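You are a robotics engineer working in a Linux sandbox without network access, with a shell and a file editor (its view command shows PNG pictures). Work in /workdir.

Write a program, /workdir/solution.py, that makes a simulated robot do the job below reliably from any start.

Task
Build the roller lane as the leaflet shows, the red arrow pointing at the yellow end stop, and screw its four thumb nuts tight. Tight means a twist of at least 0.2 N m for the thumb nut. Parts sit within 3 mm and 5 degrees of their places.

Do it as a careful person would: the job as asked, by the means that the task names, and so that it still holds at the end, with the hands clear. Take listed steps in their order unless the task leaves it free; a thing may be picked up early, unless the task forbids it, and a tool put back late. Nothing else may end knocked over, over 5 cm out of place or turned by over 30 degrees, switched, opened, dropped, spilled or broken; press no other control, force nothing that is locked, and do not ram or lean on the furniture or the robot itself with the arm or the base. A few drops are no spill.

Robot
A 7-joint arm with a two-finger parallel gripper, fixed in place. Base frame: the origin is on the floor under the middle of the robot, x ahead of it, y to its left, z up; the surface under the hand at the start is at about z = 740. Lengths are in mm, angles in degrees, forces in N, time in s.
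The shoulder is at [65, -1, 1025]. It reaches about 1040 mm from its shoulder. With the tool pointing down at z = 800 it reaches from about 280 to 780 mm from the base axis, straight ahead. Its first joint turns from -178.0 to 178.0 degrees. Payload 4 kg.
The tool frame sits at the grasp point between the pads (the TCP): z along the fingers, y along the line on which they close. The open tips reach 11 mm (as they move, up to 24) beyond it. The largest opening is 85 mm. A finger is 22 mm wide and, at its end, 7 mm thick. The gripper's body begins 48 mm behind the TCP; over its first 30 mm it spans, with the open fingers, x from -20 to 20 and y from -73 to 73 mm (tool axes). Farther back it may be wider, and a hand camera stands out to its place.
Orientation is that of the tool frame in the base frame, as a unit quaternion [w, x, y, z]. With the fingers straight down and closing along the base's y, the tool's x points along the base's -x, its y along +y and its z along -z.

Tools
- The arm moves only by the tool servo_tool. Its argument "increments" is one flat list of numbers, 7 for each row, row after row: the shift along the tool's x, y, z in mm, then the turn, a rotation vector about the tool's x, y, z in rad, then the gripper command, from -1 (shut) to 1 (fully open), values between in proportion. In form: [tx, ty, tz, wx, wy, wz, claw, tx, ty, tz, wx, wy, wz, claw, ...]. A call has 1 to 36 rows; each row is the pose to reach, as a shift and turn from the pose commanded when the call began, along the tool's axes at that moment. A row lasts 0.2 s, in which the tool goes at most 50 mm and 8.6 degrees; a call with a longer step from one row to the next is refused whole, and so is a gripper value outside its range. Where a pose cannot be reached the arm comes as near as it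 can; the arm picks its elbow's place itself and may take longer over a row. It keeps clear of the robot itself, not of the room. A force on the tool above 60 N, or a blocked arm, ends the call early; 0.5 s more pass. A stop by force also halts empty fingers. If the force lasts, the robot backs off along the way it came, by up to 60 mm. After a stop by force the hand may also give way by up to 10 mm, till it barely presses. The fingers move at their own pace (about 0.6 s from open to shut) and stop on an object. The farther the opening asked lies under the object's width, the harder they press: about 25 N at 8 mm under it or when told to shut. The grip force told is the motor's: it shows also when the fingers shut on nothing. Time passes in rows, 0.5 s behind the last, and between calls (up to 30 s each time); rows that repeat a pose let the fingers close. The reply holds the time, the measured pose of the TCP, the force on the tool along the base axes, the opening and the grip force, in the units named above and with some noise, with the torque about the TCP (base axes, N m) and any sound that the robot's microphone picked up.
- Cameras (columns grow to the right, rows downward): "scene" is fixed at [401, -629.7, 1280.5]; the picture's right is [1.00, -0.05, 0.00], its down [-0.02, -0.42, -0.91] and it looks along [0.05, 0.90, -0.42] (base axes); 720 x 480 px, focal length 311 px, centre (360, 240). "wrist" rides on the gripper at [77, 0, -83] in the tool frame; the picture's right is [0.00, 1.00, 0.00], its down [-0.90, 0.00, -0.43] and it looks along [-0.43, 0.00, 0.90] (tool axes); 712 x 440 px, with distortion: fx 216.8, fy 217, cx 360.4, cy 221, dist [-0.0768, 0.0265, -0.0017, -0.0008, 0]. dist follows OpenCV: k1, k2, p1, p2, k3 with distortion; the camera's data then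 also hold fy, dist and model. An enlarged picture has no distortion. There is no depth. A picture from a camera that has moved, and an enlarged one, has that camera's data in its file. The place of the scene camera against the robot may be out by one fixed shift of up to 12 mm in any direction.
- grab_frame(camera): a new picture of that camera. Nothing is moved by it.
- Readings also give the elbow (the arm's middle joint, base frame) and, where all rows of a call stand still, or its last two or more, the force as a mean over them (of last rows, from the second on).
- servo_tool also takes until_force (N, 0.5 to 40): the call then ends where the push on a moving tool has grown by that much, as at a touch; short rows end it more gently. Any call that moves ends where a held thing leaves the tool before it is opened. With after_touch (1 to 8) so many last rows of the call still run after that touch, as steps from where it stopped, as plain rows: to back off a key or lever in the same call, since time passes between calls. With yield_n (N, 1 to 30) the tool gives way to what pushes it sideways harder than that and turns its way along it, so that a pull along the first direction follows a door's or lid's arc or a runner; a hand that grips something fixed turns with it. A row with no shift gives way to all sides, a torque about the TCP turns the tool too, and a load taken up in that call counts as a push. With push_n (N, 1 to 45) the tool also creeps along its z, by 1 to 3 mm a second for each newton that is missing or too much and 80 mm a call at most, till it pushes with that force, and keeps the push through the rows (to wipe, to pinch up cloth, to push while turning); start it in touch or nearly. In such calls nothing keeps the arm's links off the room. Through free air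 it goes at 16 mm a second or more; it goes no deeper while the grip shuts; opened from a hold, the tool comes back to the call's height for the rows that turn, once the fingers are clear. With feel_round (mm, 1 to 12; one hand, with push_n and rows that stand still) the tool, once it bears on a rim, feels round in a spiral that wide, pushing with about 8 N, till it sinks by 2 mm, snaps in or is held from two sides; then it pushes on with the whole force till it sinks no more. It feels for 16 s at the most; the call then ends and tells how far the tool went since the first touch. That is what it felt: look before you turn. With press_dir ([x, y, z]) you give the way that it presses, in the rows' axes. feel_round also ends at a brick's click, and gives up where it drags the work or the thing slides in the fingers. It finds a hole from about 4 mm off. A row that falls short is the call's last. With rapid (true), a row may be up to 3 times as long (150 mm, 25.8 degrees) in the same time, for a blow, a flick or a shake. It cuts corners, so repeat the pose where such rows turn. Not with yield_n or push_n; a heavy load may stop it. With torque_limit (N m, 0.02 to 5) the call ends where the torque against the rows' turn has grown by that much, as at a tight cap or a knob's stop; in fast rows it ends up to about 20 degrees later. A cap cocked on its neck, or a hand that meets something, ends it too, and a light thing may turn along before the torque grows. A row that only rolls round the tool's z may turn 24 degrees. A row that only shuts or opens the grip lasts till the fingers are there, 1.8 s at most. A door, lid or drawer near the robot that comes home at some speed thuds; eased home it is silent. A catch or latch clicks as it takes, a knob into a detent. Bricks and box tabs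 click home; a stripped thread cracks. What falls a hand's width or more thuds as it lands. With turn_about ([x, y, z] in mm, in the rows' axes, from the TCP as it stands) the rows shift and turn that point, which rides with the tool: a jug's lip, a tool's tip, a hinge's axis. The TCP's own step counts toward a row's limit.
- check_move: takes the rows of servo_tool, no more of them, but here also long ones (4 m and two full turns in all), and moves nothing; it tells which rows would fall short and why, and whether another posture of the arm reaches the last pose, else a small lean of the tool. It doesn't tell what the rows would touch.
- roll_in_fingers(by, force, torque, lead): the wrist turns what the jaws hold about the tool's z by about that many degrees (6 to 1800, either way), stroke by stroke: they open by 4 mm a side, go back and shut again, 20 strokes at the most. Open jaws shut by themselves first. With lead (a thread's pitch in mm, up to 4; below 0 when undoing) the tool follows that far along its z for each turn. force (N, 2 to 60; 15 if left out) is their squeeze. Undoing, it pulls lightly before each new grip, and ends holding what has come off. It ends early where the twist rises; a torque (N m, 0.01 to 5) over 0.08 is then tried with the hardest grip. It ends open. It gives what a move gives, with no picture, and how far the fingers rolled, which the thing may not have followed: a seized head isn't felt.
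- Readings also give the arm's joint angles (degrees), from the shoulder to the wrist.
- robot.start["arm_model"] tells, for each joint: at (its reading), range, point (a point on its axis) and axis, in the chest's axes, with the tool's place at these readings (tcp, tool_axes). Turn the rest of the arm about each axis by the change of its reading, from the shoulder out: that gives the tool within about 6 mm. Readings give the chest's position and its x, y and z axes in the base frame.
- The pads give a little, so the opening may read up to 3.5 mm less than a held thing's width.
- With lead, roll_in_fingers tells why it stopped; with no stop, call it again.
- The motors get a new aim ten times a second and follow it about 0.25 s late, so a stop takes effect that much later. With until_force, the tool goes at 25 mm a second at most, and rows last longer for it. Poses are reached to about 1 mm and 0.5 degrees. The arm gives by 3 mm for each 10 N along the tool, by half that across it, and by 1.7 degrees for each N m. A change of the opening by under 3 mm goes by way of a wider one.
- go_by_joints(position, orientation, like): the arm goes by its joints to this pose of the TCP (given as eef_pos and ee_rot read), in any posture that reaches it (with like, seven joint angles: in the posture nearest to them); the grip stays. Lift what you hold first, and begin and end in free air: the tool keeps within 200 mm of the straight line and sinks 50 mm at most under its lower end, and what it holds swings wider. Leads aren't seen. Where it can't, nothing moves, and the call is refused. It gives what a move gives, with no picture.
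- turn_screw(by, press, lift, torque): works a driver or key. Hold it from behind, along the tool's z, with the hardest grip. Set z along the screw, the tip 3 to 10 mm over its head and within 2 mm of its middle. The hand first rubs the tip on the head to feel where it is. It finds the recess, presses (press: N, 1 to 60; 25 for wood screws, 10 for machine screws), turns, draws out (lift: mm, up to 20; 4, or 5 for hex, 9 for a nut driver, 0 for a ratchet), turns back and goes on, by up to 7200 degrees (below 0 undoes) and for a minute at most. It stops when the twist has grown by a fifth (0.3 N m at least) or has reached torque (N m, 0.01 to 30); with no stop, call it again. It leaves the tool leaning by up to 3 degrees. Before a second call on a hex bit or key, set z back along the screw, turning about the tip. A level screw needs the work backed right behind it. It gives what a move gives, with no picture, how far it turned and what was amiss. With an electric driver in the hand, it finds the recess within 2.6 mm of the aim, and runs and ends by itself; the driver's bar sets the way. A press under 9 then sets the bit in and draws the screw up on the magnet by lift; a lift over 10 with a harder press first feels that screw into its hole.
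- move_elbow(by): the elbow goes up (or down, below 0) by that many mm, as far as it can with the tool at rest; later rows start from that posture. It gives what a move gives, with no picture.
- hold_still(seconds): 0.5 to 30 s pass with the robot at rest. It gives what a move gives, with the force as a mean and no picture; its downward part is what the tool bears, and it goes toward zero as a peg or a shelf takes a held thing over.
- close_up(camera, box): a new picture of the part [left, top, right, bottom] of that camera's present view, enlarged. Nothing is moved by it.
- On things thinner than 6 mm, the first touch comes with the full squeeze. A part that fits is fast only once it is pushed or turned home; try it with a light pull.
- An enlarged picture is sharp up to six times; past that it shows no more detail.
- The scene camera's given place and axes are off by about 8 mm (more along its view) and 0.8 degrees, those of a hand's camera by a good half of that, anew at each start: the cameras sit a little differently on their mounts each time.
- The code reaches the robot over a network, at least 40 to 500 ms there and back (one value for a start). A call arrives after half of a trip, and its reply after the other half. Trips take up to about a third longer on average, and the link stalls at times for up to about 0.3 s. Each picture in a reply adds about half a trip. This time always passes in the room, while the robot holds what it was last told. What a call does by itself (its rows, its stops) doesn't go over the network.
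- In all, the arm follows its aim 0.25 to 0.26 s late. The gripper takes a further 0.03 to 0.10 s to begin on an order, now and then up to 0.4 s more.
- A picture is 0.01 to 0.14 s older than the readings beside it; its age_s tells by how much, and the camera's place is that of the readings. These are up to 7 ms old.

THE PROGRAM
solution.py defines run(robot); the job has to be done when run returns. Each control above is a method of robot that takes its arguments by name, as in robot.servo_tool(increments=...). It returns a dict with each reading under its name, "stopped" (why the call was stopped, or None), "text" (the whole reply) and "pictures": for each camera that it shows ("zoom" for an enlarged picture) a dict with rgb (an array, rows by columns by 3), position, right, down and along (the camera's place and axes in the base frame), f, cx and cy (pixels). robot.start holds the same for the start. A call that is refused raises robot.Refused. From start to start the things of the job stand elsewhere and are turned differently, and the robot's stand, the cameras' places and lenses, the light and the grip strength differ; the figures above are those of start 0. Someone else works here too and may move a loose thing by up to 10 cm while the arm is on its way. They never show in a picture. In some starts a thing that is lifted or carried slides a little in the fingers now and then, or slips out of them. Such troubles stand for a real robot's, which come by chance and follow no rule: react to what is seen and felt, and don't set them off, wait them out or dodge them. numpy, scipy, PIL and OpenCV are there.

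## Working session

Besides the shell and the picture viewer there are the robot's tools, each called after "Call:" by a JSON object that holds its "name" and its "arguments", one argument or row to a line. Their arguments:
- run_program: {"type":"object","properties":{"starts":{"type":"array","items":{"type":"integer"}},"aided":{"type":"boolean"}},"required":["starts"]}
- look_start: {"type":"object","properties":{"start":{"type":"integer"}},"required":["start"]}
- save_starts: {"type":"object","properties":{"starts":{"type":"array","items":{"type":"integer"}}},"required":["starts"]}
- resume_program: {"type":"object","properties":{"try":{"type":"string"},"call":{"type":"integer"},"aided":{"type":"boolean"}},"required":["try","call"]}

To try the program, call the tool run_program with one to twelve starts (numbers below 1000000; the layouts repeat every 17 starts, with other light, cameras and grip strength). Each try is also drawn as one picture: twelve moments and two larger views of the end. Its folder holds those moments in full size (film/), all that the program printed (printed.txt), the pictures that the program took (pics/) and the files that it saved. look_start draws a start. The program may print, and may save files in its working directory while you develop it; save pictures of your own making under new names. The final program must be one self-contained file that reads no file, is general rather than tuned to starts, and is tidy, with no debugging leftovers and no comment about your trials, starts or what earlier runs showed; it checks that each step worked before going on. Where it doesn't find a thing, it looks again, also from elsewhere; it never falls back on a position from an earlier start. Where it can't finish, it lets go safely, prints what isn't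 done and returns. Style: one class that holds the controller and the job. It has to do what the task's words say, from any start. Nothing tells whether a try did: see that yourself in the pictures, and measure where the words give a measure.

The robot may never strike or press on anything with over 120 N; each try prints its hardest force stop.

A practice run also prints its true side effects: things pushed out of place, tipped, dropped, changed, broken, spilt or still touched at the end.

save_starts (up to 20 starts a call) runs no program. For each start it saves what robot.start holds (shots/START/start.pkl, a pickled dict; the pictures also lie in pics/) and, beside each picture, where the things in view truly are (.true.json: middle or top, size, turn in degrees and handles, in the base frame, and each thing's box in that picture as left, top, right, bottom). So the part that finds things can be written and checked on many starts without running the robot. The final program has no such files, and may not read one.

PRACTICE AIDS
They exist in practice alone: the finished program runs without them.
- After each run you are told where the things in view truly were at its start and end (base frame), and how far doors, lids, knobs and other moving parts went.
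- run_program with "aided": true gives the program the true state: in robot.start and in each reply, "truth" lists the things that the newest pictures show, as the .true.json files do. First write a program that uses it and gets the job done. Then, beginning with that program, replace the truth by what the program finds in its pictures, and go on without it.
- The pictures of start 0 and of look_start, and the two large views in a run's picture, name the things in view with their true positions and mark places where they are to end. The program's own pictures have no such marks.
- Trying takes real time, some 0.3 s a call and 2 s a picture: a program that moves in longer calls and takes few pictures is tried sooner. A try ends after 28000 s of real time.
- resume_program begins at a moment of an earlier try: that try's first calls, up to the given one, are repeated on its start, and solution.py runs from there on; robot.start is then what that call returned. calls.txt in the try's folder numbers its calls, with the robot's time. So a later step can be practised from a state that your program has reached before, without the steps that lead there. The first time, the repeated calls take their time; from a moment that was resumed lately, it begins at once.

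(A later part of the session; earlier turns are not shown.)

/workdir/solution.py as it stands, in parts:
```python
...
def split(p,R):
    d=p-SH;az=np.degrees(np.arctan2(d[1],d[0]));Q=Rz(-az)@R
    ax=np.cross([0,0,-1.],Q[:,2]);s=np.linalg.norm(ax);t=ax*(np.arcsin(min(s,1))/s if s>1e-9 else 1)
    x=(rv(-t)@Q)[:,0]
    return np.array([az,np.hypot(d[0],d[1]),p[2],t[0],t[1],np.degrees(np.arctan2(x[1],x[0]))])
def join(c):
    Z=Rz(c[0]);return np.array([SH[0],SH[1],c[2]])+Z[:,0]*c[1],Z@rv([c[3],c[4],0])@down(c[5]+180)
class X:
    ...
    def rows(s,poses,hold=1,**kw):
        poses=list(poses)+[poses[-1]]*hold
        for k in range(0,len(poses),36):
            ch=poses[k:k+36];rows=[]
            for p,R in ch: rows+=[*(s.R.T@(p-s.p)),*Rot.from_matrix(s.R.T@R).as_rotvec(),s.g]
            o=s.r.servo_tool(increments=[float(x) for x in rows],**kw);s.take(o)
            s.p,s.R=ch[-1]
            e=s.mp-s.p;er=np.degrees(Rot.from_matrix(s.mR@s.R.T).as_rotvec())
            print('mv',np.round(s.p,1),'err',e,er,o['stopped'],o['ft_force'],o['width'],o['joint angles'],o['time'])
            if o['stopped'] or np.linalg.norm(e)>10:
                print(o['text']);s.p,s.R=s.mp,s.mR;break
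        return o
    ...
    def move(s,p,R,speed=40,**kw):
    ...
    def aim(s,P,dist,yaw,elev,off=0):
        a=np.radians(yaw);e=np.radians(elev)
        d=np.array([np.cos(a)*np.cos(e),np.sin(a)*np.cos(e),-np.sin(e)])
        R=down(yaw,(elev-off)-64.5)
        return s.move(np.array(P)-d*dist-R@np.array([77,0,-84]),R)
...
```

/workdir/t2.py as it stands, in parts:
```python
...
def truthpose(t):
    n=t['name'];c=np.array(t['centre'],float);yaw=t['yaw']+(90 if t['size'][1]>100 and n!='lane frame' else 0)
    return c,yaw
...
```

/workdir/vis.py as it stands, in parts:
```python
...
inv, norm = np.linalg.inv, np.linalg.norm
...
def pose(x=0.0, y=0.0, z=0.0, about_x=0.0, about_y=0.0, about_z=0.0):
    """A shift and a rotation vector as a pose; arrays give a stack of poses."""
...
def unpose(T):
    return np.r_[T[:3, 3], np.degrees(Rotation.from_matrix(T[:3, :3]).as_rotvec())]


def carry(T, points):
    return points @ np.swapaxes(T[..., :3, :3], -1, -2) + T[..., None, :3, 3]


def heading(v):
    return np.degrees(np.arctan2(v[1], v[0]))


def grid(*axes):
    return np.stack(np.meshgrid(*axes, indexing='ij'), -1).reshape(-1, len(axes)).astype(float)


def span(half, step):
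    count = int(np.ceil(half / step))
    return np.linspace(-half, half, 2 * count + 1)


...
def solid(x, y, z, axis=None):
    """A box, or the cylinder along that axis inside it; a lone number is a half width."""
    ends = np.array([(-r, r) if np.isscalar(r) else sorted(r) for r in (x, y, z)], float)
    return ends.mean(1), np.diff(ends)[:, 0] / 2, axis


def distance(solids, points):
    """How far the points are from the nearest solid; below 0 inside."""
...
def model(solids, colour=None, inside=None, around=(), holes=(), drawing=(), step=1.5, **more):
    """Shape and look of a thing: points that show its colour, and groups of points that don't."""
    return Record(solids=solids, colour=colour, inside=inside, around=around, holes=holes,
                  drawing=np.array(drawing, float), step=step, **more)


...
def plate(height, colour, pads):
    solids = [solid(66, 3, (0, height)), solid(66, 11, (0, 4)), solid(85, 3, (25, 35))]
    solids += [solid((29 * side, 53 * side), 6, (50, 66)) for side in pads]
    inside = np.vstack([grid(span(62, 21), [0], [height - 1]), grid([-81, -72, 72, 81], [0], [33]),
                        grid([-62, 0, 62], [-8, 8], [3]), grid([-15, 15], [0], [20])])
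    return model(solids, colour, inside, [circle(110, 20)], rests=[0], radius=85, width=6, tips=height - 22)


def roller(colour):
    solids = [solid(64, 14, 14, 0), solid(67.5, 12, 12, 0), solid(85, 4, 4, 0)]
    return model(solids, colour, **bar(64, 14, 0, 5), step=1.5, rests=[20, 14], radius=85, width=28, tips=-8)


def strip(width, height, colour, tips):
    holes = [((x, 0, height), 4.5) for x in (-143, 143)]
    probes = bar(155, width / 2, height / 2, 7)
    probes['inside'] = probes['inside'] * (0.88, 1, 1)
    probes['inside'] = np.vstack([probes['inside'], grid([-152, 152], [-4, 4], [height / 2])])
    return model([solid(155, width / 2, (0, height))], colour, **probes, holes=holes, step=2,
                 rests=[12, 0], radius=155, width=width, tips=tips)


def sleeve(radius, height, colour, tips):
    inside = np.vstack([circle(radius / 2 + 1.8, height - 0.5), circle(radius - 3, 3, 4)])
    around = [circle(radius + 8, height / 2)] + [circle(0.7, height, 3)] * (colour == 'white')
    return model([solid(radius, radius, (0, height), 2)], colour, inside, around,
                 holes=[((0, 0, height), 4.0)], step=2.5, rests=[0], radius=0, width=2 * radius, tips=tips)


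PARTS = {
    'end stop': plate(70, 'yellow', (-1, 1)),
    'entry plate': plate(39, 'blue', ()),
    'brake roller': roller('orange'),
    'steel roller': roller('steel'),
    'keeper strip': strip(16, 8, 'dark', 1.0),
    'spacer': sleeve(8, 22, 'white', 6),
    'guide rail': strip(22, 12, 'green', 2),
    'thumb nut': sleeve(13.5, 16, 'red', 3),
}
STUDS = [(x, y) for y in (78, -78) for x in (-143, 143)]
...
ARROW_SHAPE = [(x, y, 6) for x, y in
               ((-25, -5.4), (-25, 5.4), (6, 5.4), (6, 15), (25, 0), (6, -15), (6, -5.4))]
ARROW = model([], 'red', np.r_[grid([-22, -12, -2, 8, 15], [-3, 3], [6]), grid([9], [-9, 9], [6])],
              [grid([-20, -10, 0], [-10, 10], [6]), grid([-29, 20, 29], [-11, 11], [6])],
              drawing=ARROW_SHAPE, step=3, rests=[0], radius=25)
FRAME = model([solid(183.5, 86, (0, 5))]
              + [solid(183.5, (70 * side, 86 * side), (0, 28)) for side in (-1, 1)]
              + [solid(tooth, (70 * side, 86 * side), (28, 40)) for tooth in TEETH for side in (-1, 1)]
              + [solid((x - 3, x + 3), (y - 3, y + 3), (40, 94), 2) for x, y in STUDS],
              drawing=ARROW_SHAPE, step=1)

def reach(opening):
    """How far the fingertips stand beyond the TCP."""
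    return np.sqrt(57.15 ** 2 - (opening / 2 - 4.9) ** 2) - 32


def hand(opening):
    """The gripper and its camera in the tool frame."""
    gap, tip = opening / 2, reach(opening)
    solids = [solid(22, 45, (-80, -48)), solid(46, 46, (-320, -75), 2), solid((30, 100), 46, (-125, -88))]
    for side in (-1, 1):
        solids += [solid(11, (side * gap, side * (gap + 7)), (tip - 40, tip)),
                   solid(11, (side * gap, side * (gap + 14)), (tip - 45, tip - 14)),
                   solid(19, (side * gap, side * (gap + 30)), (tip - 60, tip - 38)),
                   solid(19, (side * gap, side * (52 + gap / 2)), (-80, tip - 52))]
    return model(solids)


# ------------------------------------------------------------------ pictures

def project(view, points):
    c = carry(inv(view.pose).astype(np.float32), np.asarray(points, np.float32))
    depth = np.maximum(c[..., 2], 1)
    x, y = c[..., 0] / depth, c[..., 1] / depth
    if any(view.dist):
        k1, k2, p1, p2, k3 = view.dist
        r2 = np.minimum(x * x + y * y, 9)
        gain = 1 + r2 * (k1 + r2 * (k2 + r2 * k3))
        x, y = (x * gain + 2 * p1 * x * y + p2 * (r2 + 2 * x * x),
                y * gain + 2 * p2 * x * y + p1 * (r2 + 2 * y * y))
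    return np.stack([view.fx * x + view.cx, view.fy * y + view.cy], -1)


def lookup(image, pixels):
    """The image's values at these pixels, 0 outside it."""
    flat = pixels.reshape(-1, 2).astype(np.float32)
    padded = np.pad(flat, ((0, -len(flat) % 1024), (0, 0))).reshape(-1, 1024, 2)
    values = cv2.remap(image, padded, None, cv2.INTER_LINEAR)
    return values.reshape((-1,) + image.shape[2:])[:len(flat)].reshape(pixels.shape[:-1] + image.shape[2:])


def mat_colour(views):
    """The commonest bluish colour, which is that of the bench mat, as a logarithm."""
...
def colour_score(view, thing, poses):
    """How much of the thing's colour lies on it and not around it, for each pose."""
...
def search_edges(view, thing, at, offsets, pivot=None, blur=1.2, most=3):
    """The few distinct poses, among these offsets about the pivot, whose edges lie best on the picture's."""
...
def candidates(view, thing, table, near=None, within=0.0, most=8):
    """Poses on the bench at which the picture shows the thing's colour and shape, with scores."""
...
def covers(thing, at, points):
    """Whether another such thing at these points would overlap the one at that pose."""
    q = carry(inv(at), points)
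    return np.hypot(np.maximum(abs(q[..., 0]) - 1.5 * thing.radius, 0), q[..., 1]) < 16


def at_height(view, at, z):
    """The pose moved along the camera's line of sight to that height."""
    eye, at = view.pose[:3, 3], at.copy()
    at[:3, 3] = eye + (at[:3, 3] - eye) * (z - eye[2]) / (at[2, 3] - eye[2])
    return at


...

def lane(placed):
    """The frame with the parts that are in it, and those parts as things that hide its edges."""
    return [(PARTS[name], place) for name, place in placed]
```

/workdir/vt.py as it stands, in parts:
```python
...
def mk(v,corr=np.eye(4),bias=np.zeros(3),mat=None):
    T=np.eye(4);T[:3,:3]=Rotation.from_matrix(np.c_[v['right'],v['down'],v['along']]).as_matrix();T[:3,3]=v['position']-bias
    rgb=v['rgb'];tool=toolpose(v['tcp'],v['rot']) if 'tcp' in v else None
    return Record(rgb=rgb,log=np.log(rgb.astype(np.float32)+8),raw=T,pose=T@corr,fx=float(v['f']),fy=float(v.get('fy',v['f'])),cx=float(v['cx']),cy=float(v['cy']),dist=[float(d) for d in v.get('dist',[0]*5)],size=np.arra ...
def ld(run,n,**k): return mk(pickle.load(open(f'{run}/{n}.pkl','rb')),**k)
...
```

View /workdir/pics/a.png

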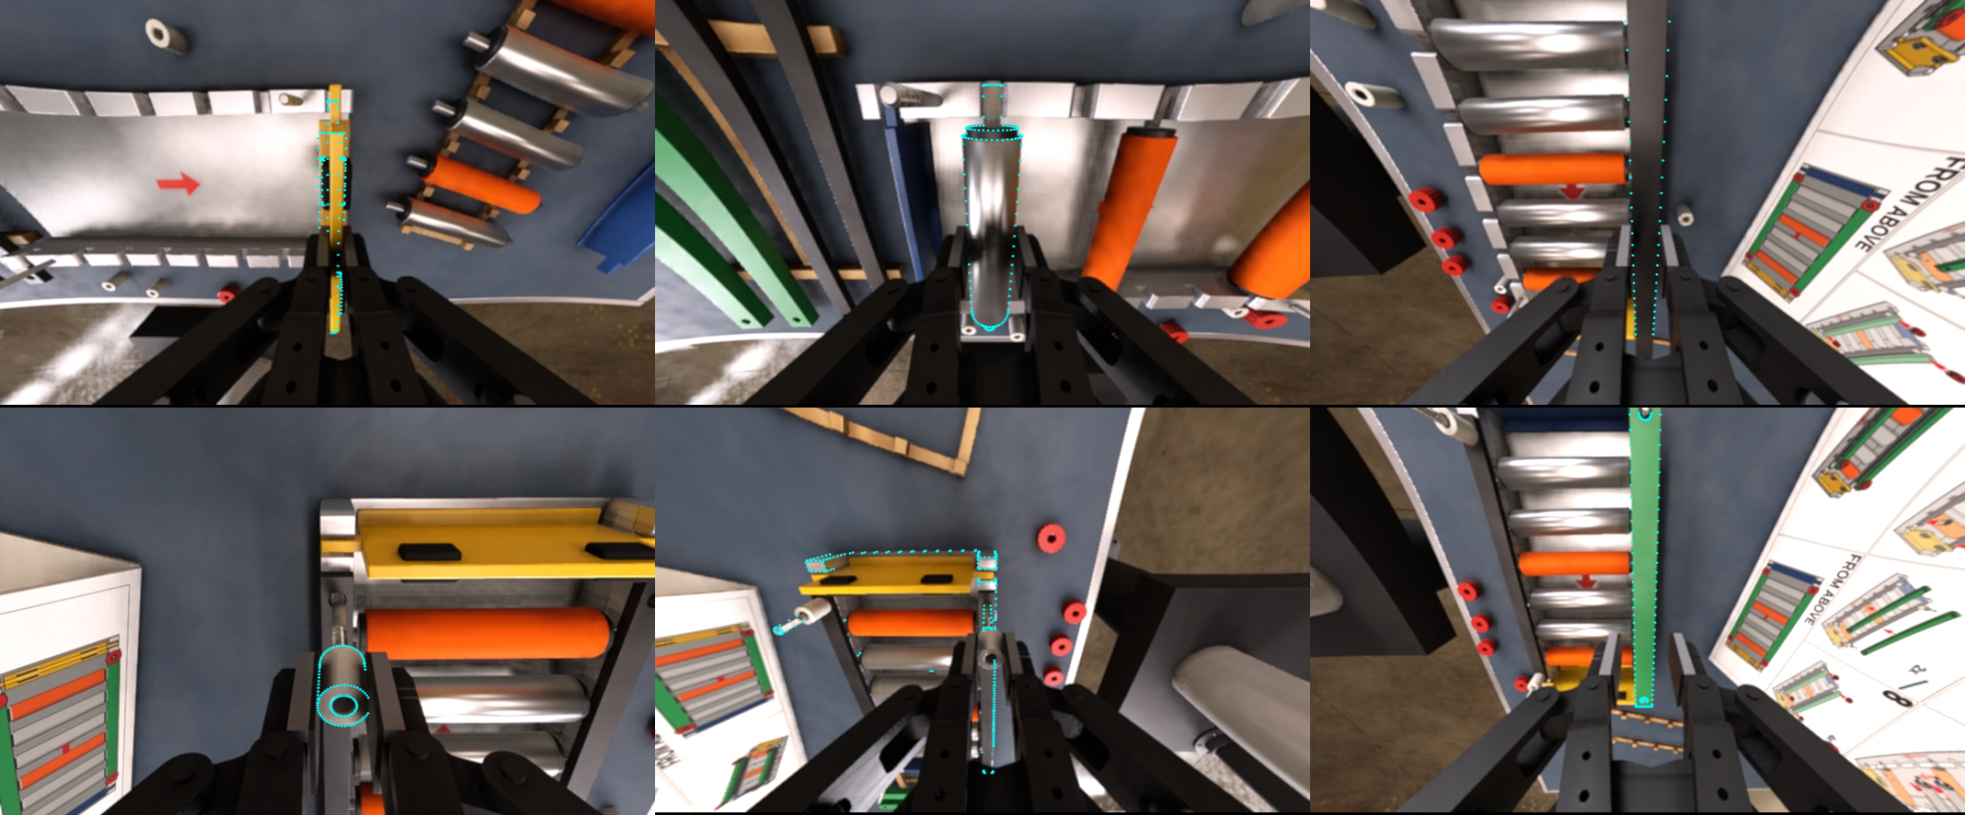

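```bash
cd /workdir
python - <<'E'
s=open('vis.py').read()
s=s[:s.index('\n\ndef lane(placed)')]
a=s.index('def project');b=s.index('def lookup')
s=s[:a]+'''def project(view, points):
    c = carry(inv(view.pose).astype(np.float32), np.asarray(points, np.float32))
    return view.f * c[..., :2] / np.maximum(c[..., 2:], 1) + view.centre


'''+s[b:]
s=s.replace('view.fx','view.f')
s=s.replace("rests=[0], radius=85, width=6, tips=height - 22)","rests=[0], radius=85, width=6, tips=height - 22,\n                 form='plate')")
s=s.replace("radius=85, width=28, tips=-8)","radius=85, width=28, tips=-8,\n                 form='roller')")
s=s.replace("radius=155, width=width, tips=tips)","radius=155, width=width, tips=tips, form='strip')")
s=s.replace("width=2 * radius, tips=tips)","width=2 * radius, tips=tips,\n                 form='sleeve')")
s=s.replace("drawing=ARROW_SHAPE, step=3, rests=[0], radius=25)","drawing=ARROW_SHAPE, step=3, rests=[0], radius=25, width=10)")
s=s.replace('''def reach(opening):''','''# The leaflet is a sheet that leans back from its lower edge, with a prop behind it.
LEAN = pose(about_x=-32)
LEAFLET = model([solid(212, (0, 90), (0, 300))], 'white',
                np.r_[grid(span(200, 40), [0], [9]), grid([-200, 200], [0], [30, 55, 80])],
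                [grid(span(200, 40), [0], [-12]), grid([-224, 224], [0], [15, 40, 65])])

# The leaflet's steps: each part with its places in the frame, whose x is the way of the arrow.
STEPS = [
    ('end stop', [pose(167.5, 0, 5, about_z=90)]),
    ('entry plate', [pose(-167.5, 0, 5, about_z=90)]),
    ('brake roller', [pose(x, 0, 32, about_z=90) for x in (-23, 115)]),
    ('steel roller', [pose(x, 0, 32, about_z=90) for x in (-115, -69, 23, 69)]),
    ('keeper strip', [pose(0, y, 40) for y in (78, -78)]),
    ('spacer', [pose(x, y, 48) for x, y in STUDS]),
    ('guide rail', [pose(0, y, 70) for y in (78, -78)]),
    ('thumb nut', [pose(x, y, 82) for x, y in STUDS]),
]
STUD_TIP, THREAD_START, THREAD_END, THREAD_PITCH = 95, 90.3, 78, 1.2
NUT_TORQUE = 0.3


# ------------------------------------------------------------------ the arm

SHOULDER, UPPER_ARM, FOREARM, WRIST = np.array([60, 0, 1024.8]), 420.8, 314.3, 309.5
DOWN = pose(about_y=180)


def attitude(yaw, pitch=0.0, roll=0.0):
    """The tool pointing down, its camera looking towards yaw."""
    return pose(about_z=yaw) @ pose(about_x=roll) @ pose(about_y=pitch) @ DOWN


def to_polar(T):
    """Azimuth, radius and height about the shoulder, then yaw, pitch and roll; yaw 0 looks at the robot."""
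    out = T[:3, 3] - SHOULDER
    azimuth = heading(out)
    turned = pose(about_z=-azimuth - 180) @ T @ DOWN
    yaw, roll, pitch = Rotation.from_matrix(turned[:3, :3]).as_euler('ZXY', degrees=True)
    return np.array([azimuth, norm(out[:2]), T[2, 3], yaw, pitch, roll])


def from_polar(azimuth, radius, height, yaw, pitch, roll):
    return pose(*SHOULDER[:2], height, about_z=azimuth) @ pose(radius) @ attitude(yaw + 180, pitch, roll)


def joints_for(T):
    """Joint angles with the elbow straight up, or None out of reach."""
    wrist = T[:3, 3] - WRIST * T[:3, 2] - SHOULDER
    far = norm(wrist)
    if not UPPER_ARM - FOREARM < far < UPPER_ARM + FOREARM:
        return None
    elbow = np.degrees(np.arccos((far ** 2 - UPPER_ARM ** 2 - FOREARM ** 2) / (2 * UPPER_ARM * FOREARM)))
    lift = np.degrees(np.arctan2(norm(wrist[:2]), wrist[2])
                      - np.arccos((far ** 2 + UPPER_ARM ** 2 - FOREARM ** 2) / (2 * far * UPPER_ARM)))
    rest = pose(about_y=-lift - elbow) @ pose(about_z=-heading(wrist)) @ T @ pose(about_z=180)
    a, b, c = Rotation.from_matrix(rest[:3, :3]).as_euler('ZYZ', degrees=True)
    return np.array([heading(wrist), lift, 0, elbow, -a, b, -c])


def strain(T):
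    """A cost that grows as the pose nears the arm's limits."""
    joints = joints_for(T)
    if joints is None:
        return 1000.0
    elbow, twist, bend, roll = abs(joints[3:])
    over = np.maximum([30 - elbow, 3 * (elbow - 138), (twist - 60) / 3, bend - 105, 14 - bend, (roll - 110) / 2], 0)
    return float((over ** 2).sum() / 5 + roll / 60)


def reach(opening):''')
s=s.replace('''    return model(solids)

''','''    return model(solids)


def skin(thing, step):
    """Points all over the thing's solids."""
    points = []
    for middle, half, axis in thing.solids:
        cloud = middle + grid(*[span(h, max(step, h / 3)) for h in half])
        points.append(cloud[abs(distance([(middle, half, axis)], cloud) + 1.5) < 1.6])
    return np.vstack(points)

''')
open('vis.py','w').write(s)
s=open('vt.py').read()
s=s.replace("fx=float(v['f']),fy=float(v.get('fy',v['f'])),cx=float(v['cx']),cy=float(v['cy']),dist=[float(d) for d in v.get('dist',[0]*5)]","f=float(v['f']),centre=np.float32([v['cx'],v['cy']])")
open('vt.py','w').write(s)
E
cat > job.py <<'E'


# ------------------------------------------------------------------ the job

class Trouble(Exception):
    """A step did not work out."""


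class RollerLane:
    """Finds the frame and its parts with the hand camera and builds the lane."""

    def __init__(self, robot):
        self.robot = robot
        self.read(robot.start)
        self.aim, self.opening = self.tool, 85.0
        picture = robot.start['pictures']['wrist']
        self.camera = Record(mount=inv(self.tool) @ self.camera_pose(picture), f=picture['f'],
                             centre=np.array([picture['cx'], picture['cy']]),
                             size=np.array(picture['rgb'].shape[1::-1]), fix=np.eye(4), shift=np.zeros(3))
        self.mat, self.table = None, 740.0
        self.frame = self.leaflet = self.held = None
        self.loose = {name: [] for name in PARTS}
        self.placed = []

    # -------------------------------------------------------------- moving

    def read(self, reply):
        self.reply, self.width, self.joints = reply, reply['width'], np.array(reply['joint angles'])
        self.tool = pose(*reply['eef_pos'])
        self.tool[:3, :3] = Rotation.from_quat(np.roll(reply['ee_rot'], -1)).as_matrix()

    def send(self, poses, rest=1, **guards):
        """Runs the tool through the poses and tells whether it came to the last."""
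        poses = list(poses) + [poses[-1]] * rest
        for first in range(0, len(poses), 36):
            rows = np.array([np.r_[unpose(inv(self.aim) @ T), self.opening / 42.5 - 1]
                             for T in poses[first:first + 36]])
            rows[:, 3:6] = np.radians(rows[:, 3:6])
            self.read(self.robot.servo_tool(increments=rows.ravel().tolist(), **guards))
            goal = poses[first + len(rows) - 1]
            miss = unpose(inv(goal) @ self.tool)
            if self.reply['stopped'] or norm(miss[:3]) > 10 or norm(miss[3:]) > 4:
                self.aim = self.tool
                return False
            # Most of what the tool fell short of is made up for in the next move.
            self.aim = goal @ pose(*miss * (0.7 if norm(miss[:3]) < 2 else 1))
        return True

    def line(self, goal, step=30.0, **options):
        """Moves the tool straight to the pose, by so many mm a row."""
        shift, turn = np.split(unpose(inv(self.aim) @ goal), 2)
        count = int(max(norm(shift) / step, norm(turn) / 7)) + 1
        return self.send([self.aim @ pose(*np.r_[shift, turn] * k / count) for k in range(1, count + 1)], **options)

    def settle(self, goal, within=0.7):
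        """Goes to the pose and corrects till the tool is there."""
        for _ in range(4):
            if not self.line(goal, 15):
                return False
            miss = unpose(inv(goal) @ self.tool)
            if norm(miss[:2]) < within and abs(miss[2]) < 1.5 and norm(miss[3:]) < 0.45:
                break
        return True

    def grip(self, opening):
        self.opening = float(np.clip(opening, 0, 85))
        rows = [0, 0, 0, 0, 0, 0, self.opening / 42.5 - 1] * 2
        self.read(self.robot.servo_tool(increments=rows))

    def load(self):
        """Force and moment on the tool at rest."""
        self.read(self.robot.hold_still(seconds=0.5))
        return np.r_[self.reply.get('mean force', self.reply['ft_force']), self.reply['moment']]

    def things(self):
        """All that is known to be on the bench, with its pose."""
        known = [(PARTS[name], at) for name, poses in self.loose.items() for at in poses]
        if self.leaflet is not None:
            known.append((LEAFLET, self.leaflet @ LEAN))
        return known + self.lane()

    def lane(self):
        if self.frame is None:
            return []
        return [(FRAME, self.frame)] + [(PARTS[name], self.frame @ place) for name, place in self.placed]

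    def clearance(self, points, things):
        nearest = 50.0
        for thing, at in things:
            local = carry(inv(at), points)
            low = np.min([middle - half for middle, half, _ in thing.solids], 0) - nearest
            high = np.max([middle + half for middle, half, _ in thing.solids], 0) + nearest
            local = local[((local > low) & (local < high)).all(-1)]
            nearest = distance(thing.solids, local).min(initial=nearest)
        return nearest

    def body(self):
        """Points on the hand and on what it holds, in the tool frame."""
        points = skin(hand(self.opening), 12)
        if self.held:
            points = np.vstack([points, carry(self.held.at, skin(self.held.thing, 12))])
        return points

    def safe_height(self, T):
        """The tool's height, turned like this, at which all it carries passes over the lane."""
        return self.table + 122 - (self.body() @ T[2, :3]).min()

    def travel(self, goal):
        """Up, across by way of a radius that keeps clear of the leaflet, and down to the pose."""
        start, end = to_polar(self.aim), to_polar(goal)
        up, over = start.copy(), end.copy()
        up[2], over[2] = max(start[2], self.safe_height(self.aim)), max(end[2], self.safe_height(goal))
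        body, routes = self.body(), []
        leaflet = [] if self.leaflet is None else [(LEAFLET, self.leaflet @ LEAN)]
        for radius in (None, 620, 520, 420, 340):
            corners = [start, up, over, end]
            if radius:
                corners[2:2] = [np.r_[c[0], min(c[1], radius), c[2:]] for c in (up, over)]
            path = [T for a, b in zip(corners, corners[1:]) for T in self.leg(a, b)] or [goal]
            room = self.clearance(carry(np.array(path[::2]), body), leaflet)
            routes.append((len(path) / 10 + max(map(strain, path)) / 10 + max(45 - room, 0), path))
            if room >= 45 and routes[-1][0] < 10:
                break
        if not self.send(min(routes, key=lambda route: route[0])[1]):
            self.line(pose(z=15) @ self.aim)
            raise Trouble('the hand was stopped on its way')

    @staticmethod
    def leg(a, b):
        change = abs(b - a)
        length = norm([np.radians(change[0]) * max(a[1], b[1]), change[1], change[2]])
        turn = norm([b[0] - a[0] + b[3] - a[3], change[4] + change[5]]) + 0.05 * change[3]
        count = int(np.ceil(max(length / 40, turn / 7.5) - 0.02))
        return [from_polar(*a + (b - a) * k / count) for k in range(1, count + 1)]

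    def rise(self):
        self.line(pose(z=max(self.safe_height(self.aim) - self.aim[2, 3], 0)) @ self.aim)

    def straighten_arm(self):
        """Brings the elbow back up when it has wandered aside."""
        joints = joints_for(self.aim)
        if joints is not None and (abs(self.joints - joints)[[0, 2, 4, 6]] > 30).any():
            self.rise()
            self.swing(self.aim)

    def swing(self, goal):
        orientation = np.roll(Rotation.from_matrix(goal[:3, :3]).as_quat(), 1)
        try:
            self.read(self.robot.go_by_joints(position=goal[:3, 3].tolist(), orientation=orientation.tolist(),
                                              like=joints_for(goal).tolist()))
        except self.robot.Refused:
            return
        self.aim = self.tool

    # -------------------------------------------------------------- looking

    @staticmethod
    def camera_pose(picture):
        T = pose(*picture['position'])
        T[:3, :3] = Rotation.from_matrix(np.c_[picture['right'], picture['down'], picture['along']]).as_matrix()
        return T

    def look(self, points=None, box=(0, 0, 1, 1)):
        """A picture of that share of the hand camera's view, or just wide enough for the points."""
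        size = self.camera.size
        middle, zoom = size * np.add(box[:2], box[2:]) / 2, box[2] - box[0]
        if points is not None:
            eye = Record(pose=self.tool @ self.camera.mount @ self.camera.fix, f=self.camera.f,
                         centre=self.camera.centre)
            pixels = np.clip(project(eye, points), 0, size)
            middle = (pixels.min(0) + pixels.max(0)) / 2
            zoom = np.clip(1.1 * (np.ptp(pixels, axis=0) / size).max(), 0.2, 1)
        corner = np.clip(middle - zoom * size / 2, 0, size * (1 - zoom))
        box = np.round(np.r_[corner, corner + zoom * size]).astype(int).tolist()
        picture = self.robot.close_up(camera='wrist', box=box)['pictures']['zoom']
        view = Record(rgb=picture['rgb'], log=np.log(picture['rgb'].astype(np.float32) + 8), maps={},
                      told=self.camera_pose(picture), f=float(picture['f']), tool=self.tool,
                      centre=np.float32([picture['cx'], picture['cy']]), mat=self.mat,
                      size=np.array(picture['rgb'].shape[1::-1]), hiding=[(hand(self.width), self.tool)])
        if self.held:
            view.hiding.append((self.held.thing, self.tool @ self.held.at))
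        self.correct([view])
        return view

    def look_at(self, thing, at, margin):
        corners = np.vstack([middle + (half + (margin, margin, 0)) * grid(*[(-1, 1)] * 3)
                             for middle, half, _ in thing.solids])
        return self.look(carry(at, corners))

    def correct(self, views):
        for view in views:
            view.pose = pose(*-self.camera.shift) @ view.told @ self.camera.fix

    def survey(self, again=False):
        """Pictures of the whole bench from above, the second time from other places."""
        azimuths = [70, 33, -3, -40] if again else [85, 50, 15, -20, -55]
        stand = (470, 1000, 0, 28, 0) if again else (400, 1035, 0, 31, 0)
        views = []
        self.grip(85)
        for azimuth in azimuths[::1 if to_polar(self.aim)[0] > 15 else -1]:
            self.travel(from_polar(azimuth, *stand))
            views += [self.look(box=box) for box in ((0, 0, 1, 1), (0.25, 0, 0.75, 0.5), (0.25, 0.36, 0.75, 0.86))]
        if self.mat is None:
            self.mat = mat_colour(views)
        for view in views:
            view.mat = self.mat
        return views

    def sightings(self, views, thing):
        """Where the pictures show such a thing, the likeliest first."""
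        found = []
        for view in views:
            for colour, at in candidates(view, thing, self.table):
                if colour > 0.45 and not self.on_leaflet(view, at):
                    fits = [fit_edges([view], thing, at_height(view, at, self.table + rest),
                                      [4, 4, 0, 0, 0, 3 * bool(thing.radius)]) for rest in thing.rests]
                    at, contrast, _ = max(fits, key=lambda fit: fit[1])
                    found.append((colour * contrast, at))
        distinct = []
        for score, at in sorted(found, key=lambda f: -f[0]):
            if score > 0.25 and not any(covers(thing, other, at[None, :3, 3])[0] for other in distinct):
                distinct.append(at)
        return distinct

    def on_leaflet(self, view, at):
        if self.leaflet is None:
            return False
        ray = at[:3, 3] + np.linspace(0, 1, 40)[:, None] * (view.pose[:3, 3] - at[:3, 3])
        return self.clearance(ray, [(LEAFLET, self.leaflet @ LEAN)]) < 0

    def find_leaflet(self, views, frame):
        behind = frame @ pose(about_z=180 * (frame[:2, 1] @ frame[:2, 3] < 0))
        best = behind @ pose(y=240)
        for x, y, turn, step in ((200, 150, 45, 10), (12, 12, 4, 3)):
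            poses = best @ pose(*grid(span(x, 1.5 * step), span(y, step), [0], [0], [0], span(turn, step / 3)).T)
            score = sum(colour_score(view, LEAFLET, poses @ LEAN) for view in views[::3])
            best = poses[score.argmax()]
        self.leaflet = best

    def find_parts(self, views):
        """Lists the loose parts; what is surely one thing is not taken for another."""
        self.loose = {name: [] for name in PARTS}
        for name in sorted(PARTS, key=lambda n: (PARTS[n].colour in ('steel', 'white'), -PARTS[n].radius)):
            thing = PARTS[name]
            wanted = len(dict(STEPS)[name]) - sum(name == other for other, _ in self.placed)
            for at in self.sightings(views, thing) if wanted else ():
                core = carry(at, thing.inside * (0.6, 0.5, 1))
                taken = np.mean([self.clearance(point[None], self.things()) < 3 for point in core[::2]]) > 0.4
                on_frame = (abs((inv(self.frame) @ at)[:2, 3]) < (183, 86)).all()
                if len(self.loose[name]) < wanted and not taken and not on_frame:
                    self.loose[name].append(at)

    def frame_views(self, frame, stands):
        """Pictures of the frame from above it, with the hand turned and tilted."""
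        azimuth, radius = to_polar(frame)[:2]
        views = []
        for yaw, pitch, height in stands:
            options = [from_polar(azimuth, radius - back, self.table + height, yaw, pitch, 0)
                       for back in (0, 30, 60, 90)]
            self.travel(min(options, key=lambda T: strain(T) + norm(T[:2, 3] - frame[:2, 3]) / 20 + max(
                40 - self.clearance(carry(T, self.body()), [(LEAFLET, self.leaflet @ LEAN)]), 0)))
            self.load()
            views.append(self.look_at(FRAME, frame @ pose(z=-20), -40))
            views[-1].hiding += [(thing, frame @ inv(self.frame) @ at) for thing, at in self.lane()[1:]]
        return views

    def calibrate(self, arrow):
        """Measures the frame and how the camera sits on the hand, first by the arrow, then by all edges."""
        views = self.frame_views(arrow, [(90, -20, 160), (90, 25, 195), (0, 0, 180), (0, 22, 160),
                                         (-90, 25, 195), (-90, -20, 160)])
        told = np.concatenate([view.told[:3, 3] - view.tool[:3, 3] for view in views])
        mixing = np.vstack([np.c_[view.tool[:3, :3], np.eye(3)] for view in views])
        self.camera.shift = np.linalg.lstsq(mixing, told, rcond=None)[0][3:]
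        self.correct(views)
        corners, seen = np.array(ARROW_SHAPE), []
        for view in views:
            for _, at in candidates(view, ARROW, self.table, arrow[:3, 3], 25, 1):
                at = fit_edges([view], ARROW, at, [3, 3, 5, 0, 0, 3])[0]
                seen.append((view, project(view, carry(at, corners))))
        if len(seen) < len(views) - 1:
            return False

        def misses(x):
            self.camera.fix = pose(*x[:6])
            self.correct(views)
            points = carry(arrow @ pose(*x[6:9], about_z=x[9]), corners)
            pixels = [(project(view, points) - found).ravel() for view, found in seen]
            return np.concatenate(pixels + [x[:3] / 10, x[3:6] / 2])

        x = np.zeros(10)
        for _ in range(4):
            slope = np.array([misses(x + d) - misses(x - d) for d in 0.1 * np.eye(10)]).T / 0.2
            x -= np.linalg.lstsq(slope, misses(x), rcond=None)[0]
        if misses(x).std() > 1:
            self.camera.fix = np.eye(4)
            return False
        frame = arrow @ pose(*x[6:9], about_z=x[9])
        for _ in range(3):
            frame, contrast, fix = fit_edges(views, FRAME, frame, [2, 2, 2, 0, 0, 1], mount_slack=[3, 3, 3, 1, 1, 1])
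            self.camera.fix = self.camera.fix @ fix
            self.correct(views)
        if contrast > 0.55:
            self.frame, self.table = frame, frame[2, 3]
        return contrast > 0.55

    def get_bearings(self):
        """Finds the frame, the leaflet and the parts."""
        azimuth, radius, height = to_polar(self.aim)[:3]
        self.line(pose(z=max(1060 - height, 0)) @ self.aim)
        self.swing(from_polar(np.clip(azimuth, -55, 85), 400, 1060, 0, 31, 0))
        for attempt in range(4):
            views = self.survey(again=attempt % 2)
            for arrow in self.sightings(views, ARROW)[:1]:
                self.find_leaflet(views, arrow)
                if self.calibrate(arrow):
                    self.correct(views)
                    self.find_leaflet(views, self.frame)
                    self.find_parts(views)
                    return
            self.leaflet = None
        raise Trouble('the frame was not found')

    def frame_in_place(self, view):
        """Whether the picture shows the frame where it was."""
        view.hiding += self.lane()[1:]
        at, contrast, _ = fit_edges([view], FRAME, self.frame, [1, 1, 0, 0, 0, 0.3])
        moved = unpose(inv(self.frame) @ at)
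        return contrast > 0.48 and norm(moved[:2]) + 2.5 * abs(moved[5]) < 2

    def measure_frame(self):
        """Measures the frame anew, searching for it if it has been moved."""
        for _ in range(3):
            views = self.frame_views(self.frame, [(60, 20, 215), (0, 15, 200), (-60, 20, 215)])
            frame, contrast, _ = fit_edges(views, FRAME, self.frame, [2, 2, 0, 0, 0, 1])
            if contrast > 0.55:
                self.frame = frame
                return
            view, guesses = views[1], [self.frame]
            view.hiding = view.hiding[:1 + bool(self.held)]
            for half, step, turn in ((120, 6, 25), (7, 1.5, 3)):
                offsets = grid(span(half, step), span(half, step), [0], [0], [0], span(turn, step / 2.5))
                guesses = search_edges(view, FRAME, guesses[0], offsets, blur=0.6 * step, most=1)
            self.frame = guesses[0]
        raise Trouble('the frame is no longer to be seen')

    # -------------------------------------------------------------- picking

    @staticmethod
    def grasp(thing, turn, pitch, roll):
        """The tool's pose in the part's frame. A strip is taken off its middle so that one hole stays in view."""
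        depth = 8 - 11 * abs(np.sin(np.radians(pitch)))
        return (pose(z=thing.tips + 8, about_z=turn) @ pose(-46 * (thing.form == 'strip'), about_x=roll)
                @ pose(z=-depth, about_y=pitch) @ DOWN @ pose(z=-reach(thing.width)))

    def plan_grasp(self, thing, at, turn=None):
        """The easiest way to take the part that keeps the hand clear of all else."""
        round_part = thing.form == 'sleeve'
        turns = range(0, 360, 15 if round_part else 180)
        rolls = (0, -8, 8, -16, 16, -24, 24) if thing.form in ('plate', 'roller') else (0,)
        opening = thing.width + (26 if thing.form == 'plate' else 12)
        fingers = skin(hand(opening), 5)
        others = [(other, where) for other, where in self.things()
                  if other is not thing or not covers(thing, at, where[None, :3, 3])[0]]
        options = []
        for angles in product(turns, (0, -10, 10, -20, 20, -30, 30), rolls):
            tool = at @ self.grasp(thing, *angles)
            cost = strain(tool) + strain(pose(z=110) @ tool) + abs(angles[1]) / 2 + abs(angles[2])
            if turn is not None:
                cost += 10 * (abs(to_polar(tool)[3] - turn) > 10)
            options.append(Record(cost=cost, tool=tool, angles=angles, opening=opening))
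        best = None
        for option in sorted(options, key=lambda o: o.cost):
            if best and option.cost >= best.cost:
                break
            points = carry(option.tool, fingers)
            room = min(self.clearance(points, others), points[:, 2].min() - self.table + 7)
            option.cost += max(8 - room, 0) ** 2 / 2
            best = option if not best or option.cost < best.cost else best
        return best

    def hover(self, thing, at, plan):
        """Looks at the part from above its grasp and returns its exact pose, if it is there."""
        self.opening = 70.0
        self.travel(pose(z=150 if thing.form == 'strip' else 110) @ plan.tool)
        view = self.look_at(thing, at, 25)
        found = locate([view], thing, at, self.table)
        if found.contrast > 0.45 and found.colour > 0.4:
            return found.at, view
        return None, view

    def pick(self, name):
        """Takes one part of this kind from the bench."""
        thing = PARTS[name]
        for again in (False, True):
            if not self.loose[name]:
                self.find_parts(self.survey(again))
        if not self.loose[name]:
            raise Trouble(f'no loose {name} was found')
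        self.straighten_arm()
        plans = [self.plan_grasp(thing, at) for at in self.loose[name]]
        choice = int(np.argmin([plan.cost + norm(plan.tool[:2, 3]) / 50 for plan in plans]))
        at, plan = self.loose[name].pop(choice), plans[choice]
        for _ in range(3):
            found, far = self.hover(thing, at, plan)
            if found is None:
                self.loose[name] = []
                raise Trouble(f'the {name} is not where it was')
            at, looked = found, plan
            plan = self.plan_grasp(thing, at, to_polar(self.aim)[3])
            if norm(unpose(inv(looked.tool) @ plan.tool)[3:]) < 12:
                break
        back = pose(*-plan.tool[:3, 2]) if plan.angles[2] else pose(z=1)
        above = pose(*back[:3, 3] * 45)
        self.opening = plan.opening
        self.line(above @ plan.tool)
        near = self.look_at(thing, at, 10)
        found = locate([far, near], thing, at, self.table, 0.4)
        if fit_edges([near], thing, found.at, [1, 1, 0, 0, 0, 0])[1] < 0.45 or found.colour < 0.3:
            self.loose[name] = []
            raise Trouble(f'the {name} is not where it was')
        at = found.at
        tool = at @ self.grasp(thing, *plan.angles)
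        self.settle(pose(*back[:3, 3] * 28) @ tool, 1.0)
        if self.line(tool, 5, until_force=6) or self.tool[2, 3] < tool[2, 3] + 2:
            self.grip(0)
        if self.opening or abs(self.width - thing.width) > 2.5:
            self.grip(plan.opening)
            self.line(above @ tool)
            self.loose[name].append(at)
            raise Trouble(f'the fingers did not get the {name}')
        off = (inv(tool) @ self.tool)[:3, 3]
        self.held = Record(name=name, thing=thing, origin=at, lifted_with=tool,
                           at=pose(-off[0], 0, -off[2]) @ inv(self.grasp(thing, *plan.angles[:2], 0)))
        self.line(above @ self.aim, 12)
        self.check_hold()

    def check_hold(self):
        if abs(self.width - self.held.thing.width) > 3.5:
            name, self.held = self.held.name, None
            self.loose[name] = []
            raise Trouble(f'the {name} slipped out of the fingers')

    def measure_hold(self):
        """Looks how the part lies between the fingers."""
        held, long = self.held, bool(self.held.thing.radius)
        view = self.look_at(held.thing, self.tool @ held.at, 12)
        view.hiding = view.hiding[:1]
        pads = self.tool @ pose(z=reach(self.width) - 6)
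        offsets = grid(span(9, 1), [0], span(6, 1), [0], span(4 * long, 1), [0])
        guesses = search_edges(view, held.thing, self.tool @ held.at, offsets, pads, 0.7)
        fits = [fit_edges([view], held.thing, at, [2, 0.2, 1, 0, long, 0.1 * long], pads) for at in guesses]
        at, contrast, _ = max(fits, key=lambda fit: fit[1])
        return inv(self.tool) @ at, contrast

    def let_go(self):
        self.grip(self.held.thing.width + 8)
        self.held = None

    def put_back(self):
        """Sets the held part down where it came from."""
        held = self.held
        down = held.origin @ inv(held.at)
        self.travel(pose(z=30) @ down)
        self.line(pose(z=-3) @ down, 3, until_force=4)
        self.let_go()
        self.rise()
        self.loose[held.name].append(held.origin)

    # -------------------------------------------------------------- fitting

    def plan_place(self, place):
        """The place, turned the way that suits the hand best."""
        thing, fingers = self.held.thing, skin(hand(self.held.thing.width + 8), 5)

        def cost(turned):
            tool = self.frame @ turned @ inv(self.held.at)
            room = self.clearance(carry(tool, fingers), self.things())
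            return strain(tool) + strain(pose(z=80) @ tool) + max(8 - room, 0) ** 2 / 2

        return min((place @ pose(about_z=turn) for turn in range(0, 360, 30 if thing.form == 'sleeve' else 180)),
                   key=cost)

    def over(self, place, height, nudge=(0, 0, 0)):
        """The tool's pose that has the held part so far above its place."""
        return self.frame @ place @ pose(*nudge[:2], height, about_z=nudge[2]) @ inv(self.held.at)

    def lower(self, place, start, end, seat):
        """Lowers the part from one height to another, nudging it aside where it catches."""
        strip = self.held.thing.form == 'strip'
        nudges = [(0, 0, 0), (0, 0, 0), (1, 0, 0), (-1, 0, 0), (0, 1, 0), (0, -1, 0)]
        nudges += [(0, 0, 0.4), (0, 0, -0.4)] if strip else [(1.5, 1.5, 0), (-1.5, 1.5, 0), (-1.5, -1.5, 0), (1.5, -1.5, 0)]
        for nudge in nudges:
            self.settle(self.over(place, start, nudge))
            free = self.load()
            self.line(self.over(place, end - 2.5 * seat, nudge), 3, until_force=6 if strip else 14)
            self.check_hold()
            height = (inv(self.frame @ place) @ self.tool @ self.held.at)[2, 3]
            tipping = abs((self.load() - free)[3:] @ self.tool[:3, 1])
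            if height < end + 1.5 and (seat or not strip or tipping < 0.2):
                return
            start = min(start, height + (6 if strip else 3))
        raise Trouble(f'the {self.held.name} does not go in')

    def insert(self, place):
        """Brings the held part into its place and lets go of it."""
        thing = self.held.thing
        place = self.plan_place(place)
        on_studs = thing.form in ('strip', 'sleeve')
        clear = STUD_TIP - place[2, 3] if on_studs else 35 if thing.form == 'plate' else 22
        self.travel(self.over(place, clear + 30))
        self.check_hold()
        if not self.frame_in_place(self.look()):
            self.measure_frame()
            self.travel(self.over(place, clear + 30))
        self.line(self.over(place, clear + 12))
        self.check_hold()
        self.measure_hold()
        if self.held.name == 'thumb nut':
            levels = [clear + 4, THREAD_START - place[2, 3]]
        elif thing.form == 'strip':
            levels = [clear + 4, clear - 6, THREAD_END - place[2, 3] - 5, 0]
        else:
            levels = [clear + 4, 0]
        for start, end in zip(levels, levels[1:]):
            self.lower(place, start, end, end == levels[-1])
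        self.let_go()

    def screw(self, place):
        """Runs the nut down its stud with long turns of the wrist, then tightens it."""
        nut = PARTS['thumb nut']
        centre = (self.frame @ place)[:3, 3] + (0, 0, 4.5 + reach(nut.width))
        azimuth, radius, height = to_polar(pose(*centre))[:3]

        def wind(yaw, sink=0.0, **guards):
            now = to_polar(self.aim)
            count = int(abs(yaw - now[3]) / 22) + 1
            return self.send([from_polar(azimuth, radius, height - sink * k / count,
                                         now[3] + (yaw - now[3]) * k / count, 0, 0)
                              for k in range(1, count + 1)], **guards)

        self.grip(nut.width + 12)
        self.line(from_polar(azimuth, radius, height, to_polar(self.aim)[3], 0, 0), 10)
        for _ in range(11):
            wind(150)
            self.settle(from_polar(azimuth, radius, height, 150, 0, 0))
            self.grip(nut.width - 5)
            turned = wind(-150, THREAD_PITCH * 300 / 360, torque_limit=0.12)
            self.grip(nut.width + 10)
            if not turned:
                break
        wind(60)
        self.settle(from_polar(azimuth, radius, height, 60, 0, 0))
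        for _ in range(3):
            self.read(self.robot.roll_in_fingers(by=360, force=15, torque=NUT_TORQUE, lead=THREAD_PITCH))
            self.aim, self.opening = self.tool, nut.width + 10
            if 'torque asked' in (self.reply['stopped'] or ''):
                return
        raise Trouble('the thumb nut does not get tight')

    def seen_in_place(self, name, place):
        thing, at = PARTS[name], self.frame @ place
        self.opening = 70.0
        self.line(pose(z=40) @ self.aim, 15)
        self.line(pose(z=50) @ self.aim)
        view = self.look_at(thing, at, 15)
        view.hiding += self.lane()
        long = bool(thing.radius)
        found, contrast, _ = fit_edges([view], thing, at, [2, 2, 2, 0, long, long])
        return contrast > 0.4

    def fit(self, name, place):
        """Puts one part in its place, with a few more tries where a step fails."""
        for attempt in range(5):
            try:
                self.pick(name)
                self.insert(place)
                if name == 'thumb nut':
                    self.screw(place)
                self.line(pose(z=25) @ self.aim, 10)
                if not self.seen_in_place(name, place):
                    raise Trouble(f'the {name} is not seen in its place')
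                self.placed.append((name, place))
                return
            except Trouble as trouble:
                print(f'{trouble}')
                self.rise()
                if self.held:
                    self.put_back()
        raise Trouble(f'the {name} could not be fitted')

    def build(self):
        try:
            self.get_bearings()
            for name, places in STEPS:
                if name in ('keeper strip', 'spacer', 'thumb nut'):
                    self.measure_frame()
                for place in places:
                    self.fit(name, place)
            print('The lane is built and its four nuts are tight.')
        except Trouble as trouble:
            left = [name for name, places in STEPS for _ in places][len(self.placed):]
            print(f'Stopped: {trouble}. Not done: {", ".join(left)}.')
        self.rise()
        self.travel(from_polar(to_polar(self.aim)[0], 400, 1000, 0, 0, 0))


def run(robot):
    RollerLane(robot).build()
E
cat > dbg.py <<'E'


# ---- development hooks
import pickle as _pk, traceback as _tb, builtins as _b, time as _time
np.set_printoptions(precision=2,suppress=True,linewidth=250)
_LOG=open('log.txt','w');_ST=Record(n=0,me=None,truth=None,depth=0)
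def log(*a): _b.print(f"{_ST.me.reply['time'] if _ST.me else 0:.0f}",' '.join(' '.join(str(x) for x in a).split()),file=_LOG,flush=True)
def print(*a): log('PRINT',*a);_b.print(f"{_ST.me.reply['time']:.0f}",*a)
def _u(T): return unpose(T).round(1)
def _tr(name,near):
    t=_ST.truth
    if not t:return None
    t=[x for x in (t['things'] if isinstance(t,dict) else t) if x['name']==name]
    if not t:return None
    x=min(t,key=lambda x:norm(np.array(x['centre'])-near));return x if norm(np.array(x['centre'])-near)<150 else None
def _mid(thing,at):
    lo=np.min([m-h for m,h,_ in thing.solids],0);hi=np.max([m+h for m,h,_ in thing.solids],0);return carry(at,((lo+hi)/2)[None])[0]
def _err(name,at,axes=None):
    c=_mid(PARTS[name],at);x=_tr(name,c)
    if not x:return ''
    return f"TRUE-off {((at if axes is None else axes)[:3,:3].T@(x['centre']-c)).round(1)} tilt {x.get('tilt')}"
class _Rob:
    def __init__(s,r): s._r=r
    def __getattr__(s,k):
        f=getattr(s._r,k)
        if k in('start','Refused'):return f
        def g(**kw):
            o=f(**kw);_ST.n+=1
            if k=='close_up':_ST.truth=o.get('truth')
            elif o.get('stopped') or 'sound' in o['text'] or 'heard' in o['text']: log('   !',k,o.get('stopped') and o['stopped'][:70],[l for l in o['text'].split('\n') if 'sound' in l or 'heard' in l])
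            return o
        return g
_fe=fit_edges
def fit_edges(views,thing,at,*a,**k):
    r=_fe(views,thing,at,*a,**k);_ST.last=(r[1],_u(inv(at)@r[0]));return r
_lo=locate
def locate(views,thing,at,*a):
    f=_lo(views,thing,at,*a);name=[n for n in PARTS if PARTS[n] is thing][0]
    log('  locate',[v.id for v in views],f'{f.contrast:.2f} {f.colour:.2f}',_u(f.at)[[0,1,2,5]],'moved',_u(inv(at)@f.at)[[0,1,2,5]],_err(name,f.at));return f
class Dbg(RollerLane):
    def look(s,*a,**k):
        v=super().look(*a,**k);v.id=_ST.n
        d={k:x for k,x in vars(v).items() if k not in('log','maps','rgb','hiding')}
        d.update(jpg=cv2.imencode('.jpg',v.rgb,[1,97,cv2.IMWRITE_JPEG_SAMPLING_FACTOR,cv2.IMWRITE_JPEG_SAMPLING_FACTOR_444])[1],width=s.width,truth=_ST.truth,frame=s.frame,table=s.table,leaflet=s.leaflet,placed=list(s.placed),held=s.held and (s.held.name,s.held.at),fix=s.camera.fix,shift=s.camera.shift,t=s.reply['time'])
        _pk.dump(d,open(f'v{v.id:04d}.pkl','wb'));return v
    def send(s,poses,rest=1,**k):
        r=super().send(poses,rest,**k);log('    mv',len(poses),poses[-1][:3,3].round(1),'miss',_u(inv(poses[-1])@s.tool),r,'F',s.reply['ft_force'],s.reply['moment'],'w',s.width,s.joints.round().astype(int));return r
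    def load(s):
        r=super().load();log('    load',r.round(2));return r
    def swing(s,g):
        j=s.joints;super().swing(g);log('swing',j.round(),s.joints.round())
    def calibrate(s,a):
        r=super().calibrate(a);x=_tr('lane frame',a[:3,3]);log('calibrate',r,_ST.last[0],_u(s.camera.fix),s.camera.shift,s.frame is not None and _u(s.frame),x and (x['centre'],x['yaw']));return r
    def find_parts(s,v):
        super().find_parts(v);log('parts',v[0].id,{n[:3]:[a[:2,3].round().astype(int).tolist() for a in l] for n,l in s.loose.items()},'leaflet',_u(s.leaflet))
    def frame_in_place(s,v):
        r=super().frame_in_place(v);log('  frame_in_place',v.id,r,f'{_ST.last[0]:.2f}',_ST.last[1][[0,1,5]]);return r
    def measure_frame(s):
        f=s.frame;super().measure_frame();x=_tr('lane frame',f[:3,3]);log('measure_frame',_ST.n,f'{_ST.last[0]:.2f}',_u(inv(f)@s.frame)[[0,1,5]],_u(s.frame)[[0,1,5]],x and (x['centre'],x['yaw']))
    def measure_hold(s,*a):
        h=s.held.at;r=super().measure_hold(*a);p=pose(z=reach(s.width)-6)
        log('  hold',_ST.n,f'{r[1]:.2f}','seen',_u(inv(p)@r[0]@inv(h)@p),_err(s.held.name,s.tool@h,s.tool),'w',s.width);return r
    def hover(s,thing,at,plan):
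        log('  plan',plan.angles,f'{plan.cost:.0f}');return super().hover(thing,at,plan)
    def pick(s,n):
        log('PICK',n,'call',_ST.n);super().pick(n)
    def lower(s,place,*a):
        t=s.reply['time'];super().lower(place,*a);log('  lowered',np.round(a[:2],1),_u(inv(s.frame@place)@s.tool@s.held.at),f"{s.reply['time']-t:.0f}s")
    def screw(s,p):
        log('  screw call',_ST.n);super().screw(p);log('  screwed',s.reply.get('fingers rolled'),s.reply['stopped'])
    def seen_in_place(s,n,p):
        r=super().seen_in_place(n,p);log('  seen',_ST.n,r,f'{_ST.last[0]:.2f}',_ST.last[1],_err(n,s.frame@p));return r
def run(robot):
    me=_ST.me=Dbg(_Rob(robot))
    try: me.build()
    except Exception: log(_tb.format_exc());raise
E
cat > mk.sh <<'E'
#!/bin/sh
cd /workdir; cat vis.py job.py > lane.py
if [ "$1" = clean ]; then cp lane.py solution.py; else cat lane.py dbg.py > solution.py; fi
python -m pyflakes lane.py 2>/dev/null; python -c "import ast;ast.parse(open('solution.py').read())"
E
chmod +x mk.sh; ./mk.sh; cat > t6.py <<'E'
# offline planning check on all layouts
from lane import *
import json,time,pickle
from t2 import truthpose
np.set_printoptions(precision=1,suppress=True,linewidth=200)
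for s in range(17):
    st=pickle.load(open(f'shots/{s}/start.pkl','rb'));me=RollerLane(Record(start=st))
    T=json.load(open(f'shots/{s}/pics/000_scene.true.json'));T=T['things'] if isinstance(T,dict) else T
    for t in T:
        c,y=truthpose(t)
        if t['name']=='lane frame':me.frame=pose(c[0],c[1],740,about_z=y)
        else:me.loose[t['name']].append(pose(c[0],c[1],c[2] if 'roller' in t['name'] else c[2]-t['size'][2]/2,about_z=y))
    out=[];t0=time.time()
    for name,_ in STEPS:
        th=PARTS[name]
        while me.loose[name]:
            P=[me.plan_grasp(th,a) for a in me.loose[name]];k=int(np.argmin([p.cost+norm(p.tool[:2,3])/50 for p in P]));a=me.loose[name].pop(k);p=P[k]
            if p.cost>22:out.append(f'{name[:3]} r{to_polar(a)[1]:.0f} {p.angles} c{p.cost:.0f} room{me.clearance(carry(p.tool,skin(hand(p.opening),5)),me.things()):.0f} j4 {joints_for(pose(z=110)@p.tool)[3]:.0f}')
    print(s,f'{time.time()-t0:.0f}s',' | '.join(out))
print(len(skin(hand(40),5)),len(skin(hand(40),12)),[joints_for(from_polar(0,*a)) for a in ((470, 1000, 0, 28, 0),(400, 1035, 0, 31, 0))])
E
python t6.py
```

```text
0 1s ent r823 (180, 30, -8) c25 room50 j4 38 | bra r763 (0, 30, 0) c33 room2 j4 36 | ste r805 (0, 10, -16) c25 room50 j4 27
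1 1s 
2 1s 
3 1s ent r820 (180, 20, 16) c28 room20 j4 33
4 1s 
5 1s ent r836 (180, 30, 8) c25 room50 j4 32
6 1s ent r811 (180, 0, -24) c26 room50 j4 35
7 1s 
8 1s ste r820 (0, 30, -8) c25 room50 j4 35
9 1s 
10 1s 
11 1s 
12 1s 
13 1s 
14 1s 
15 1s 
16 1s 
1990 958 [array([  0. ,   8.1,   0. , 114.3,   0. ,  29.7,  -0. ]), array([  0. ,  -5.3,   0. , 122.5,   0. ,  31.8,  -0. ])]
```

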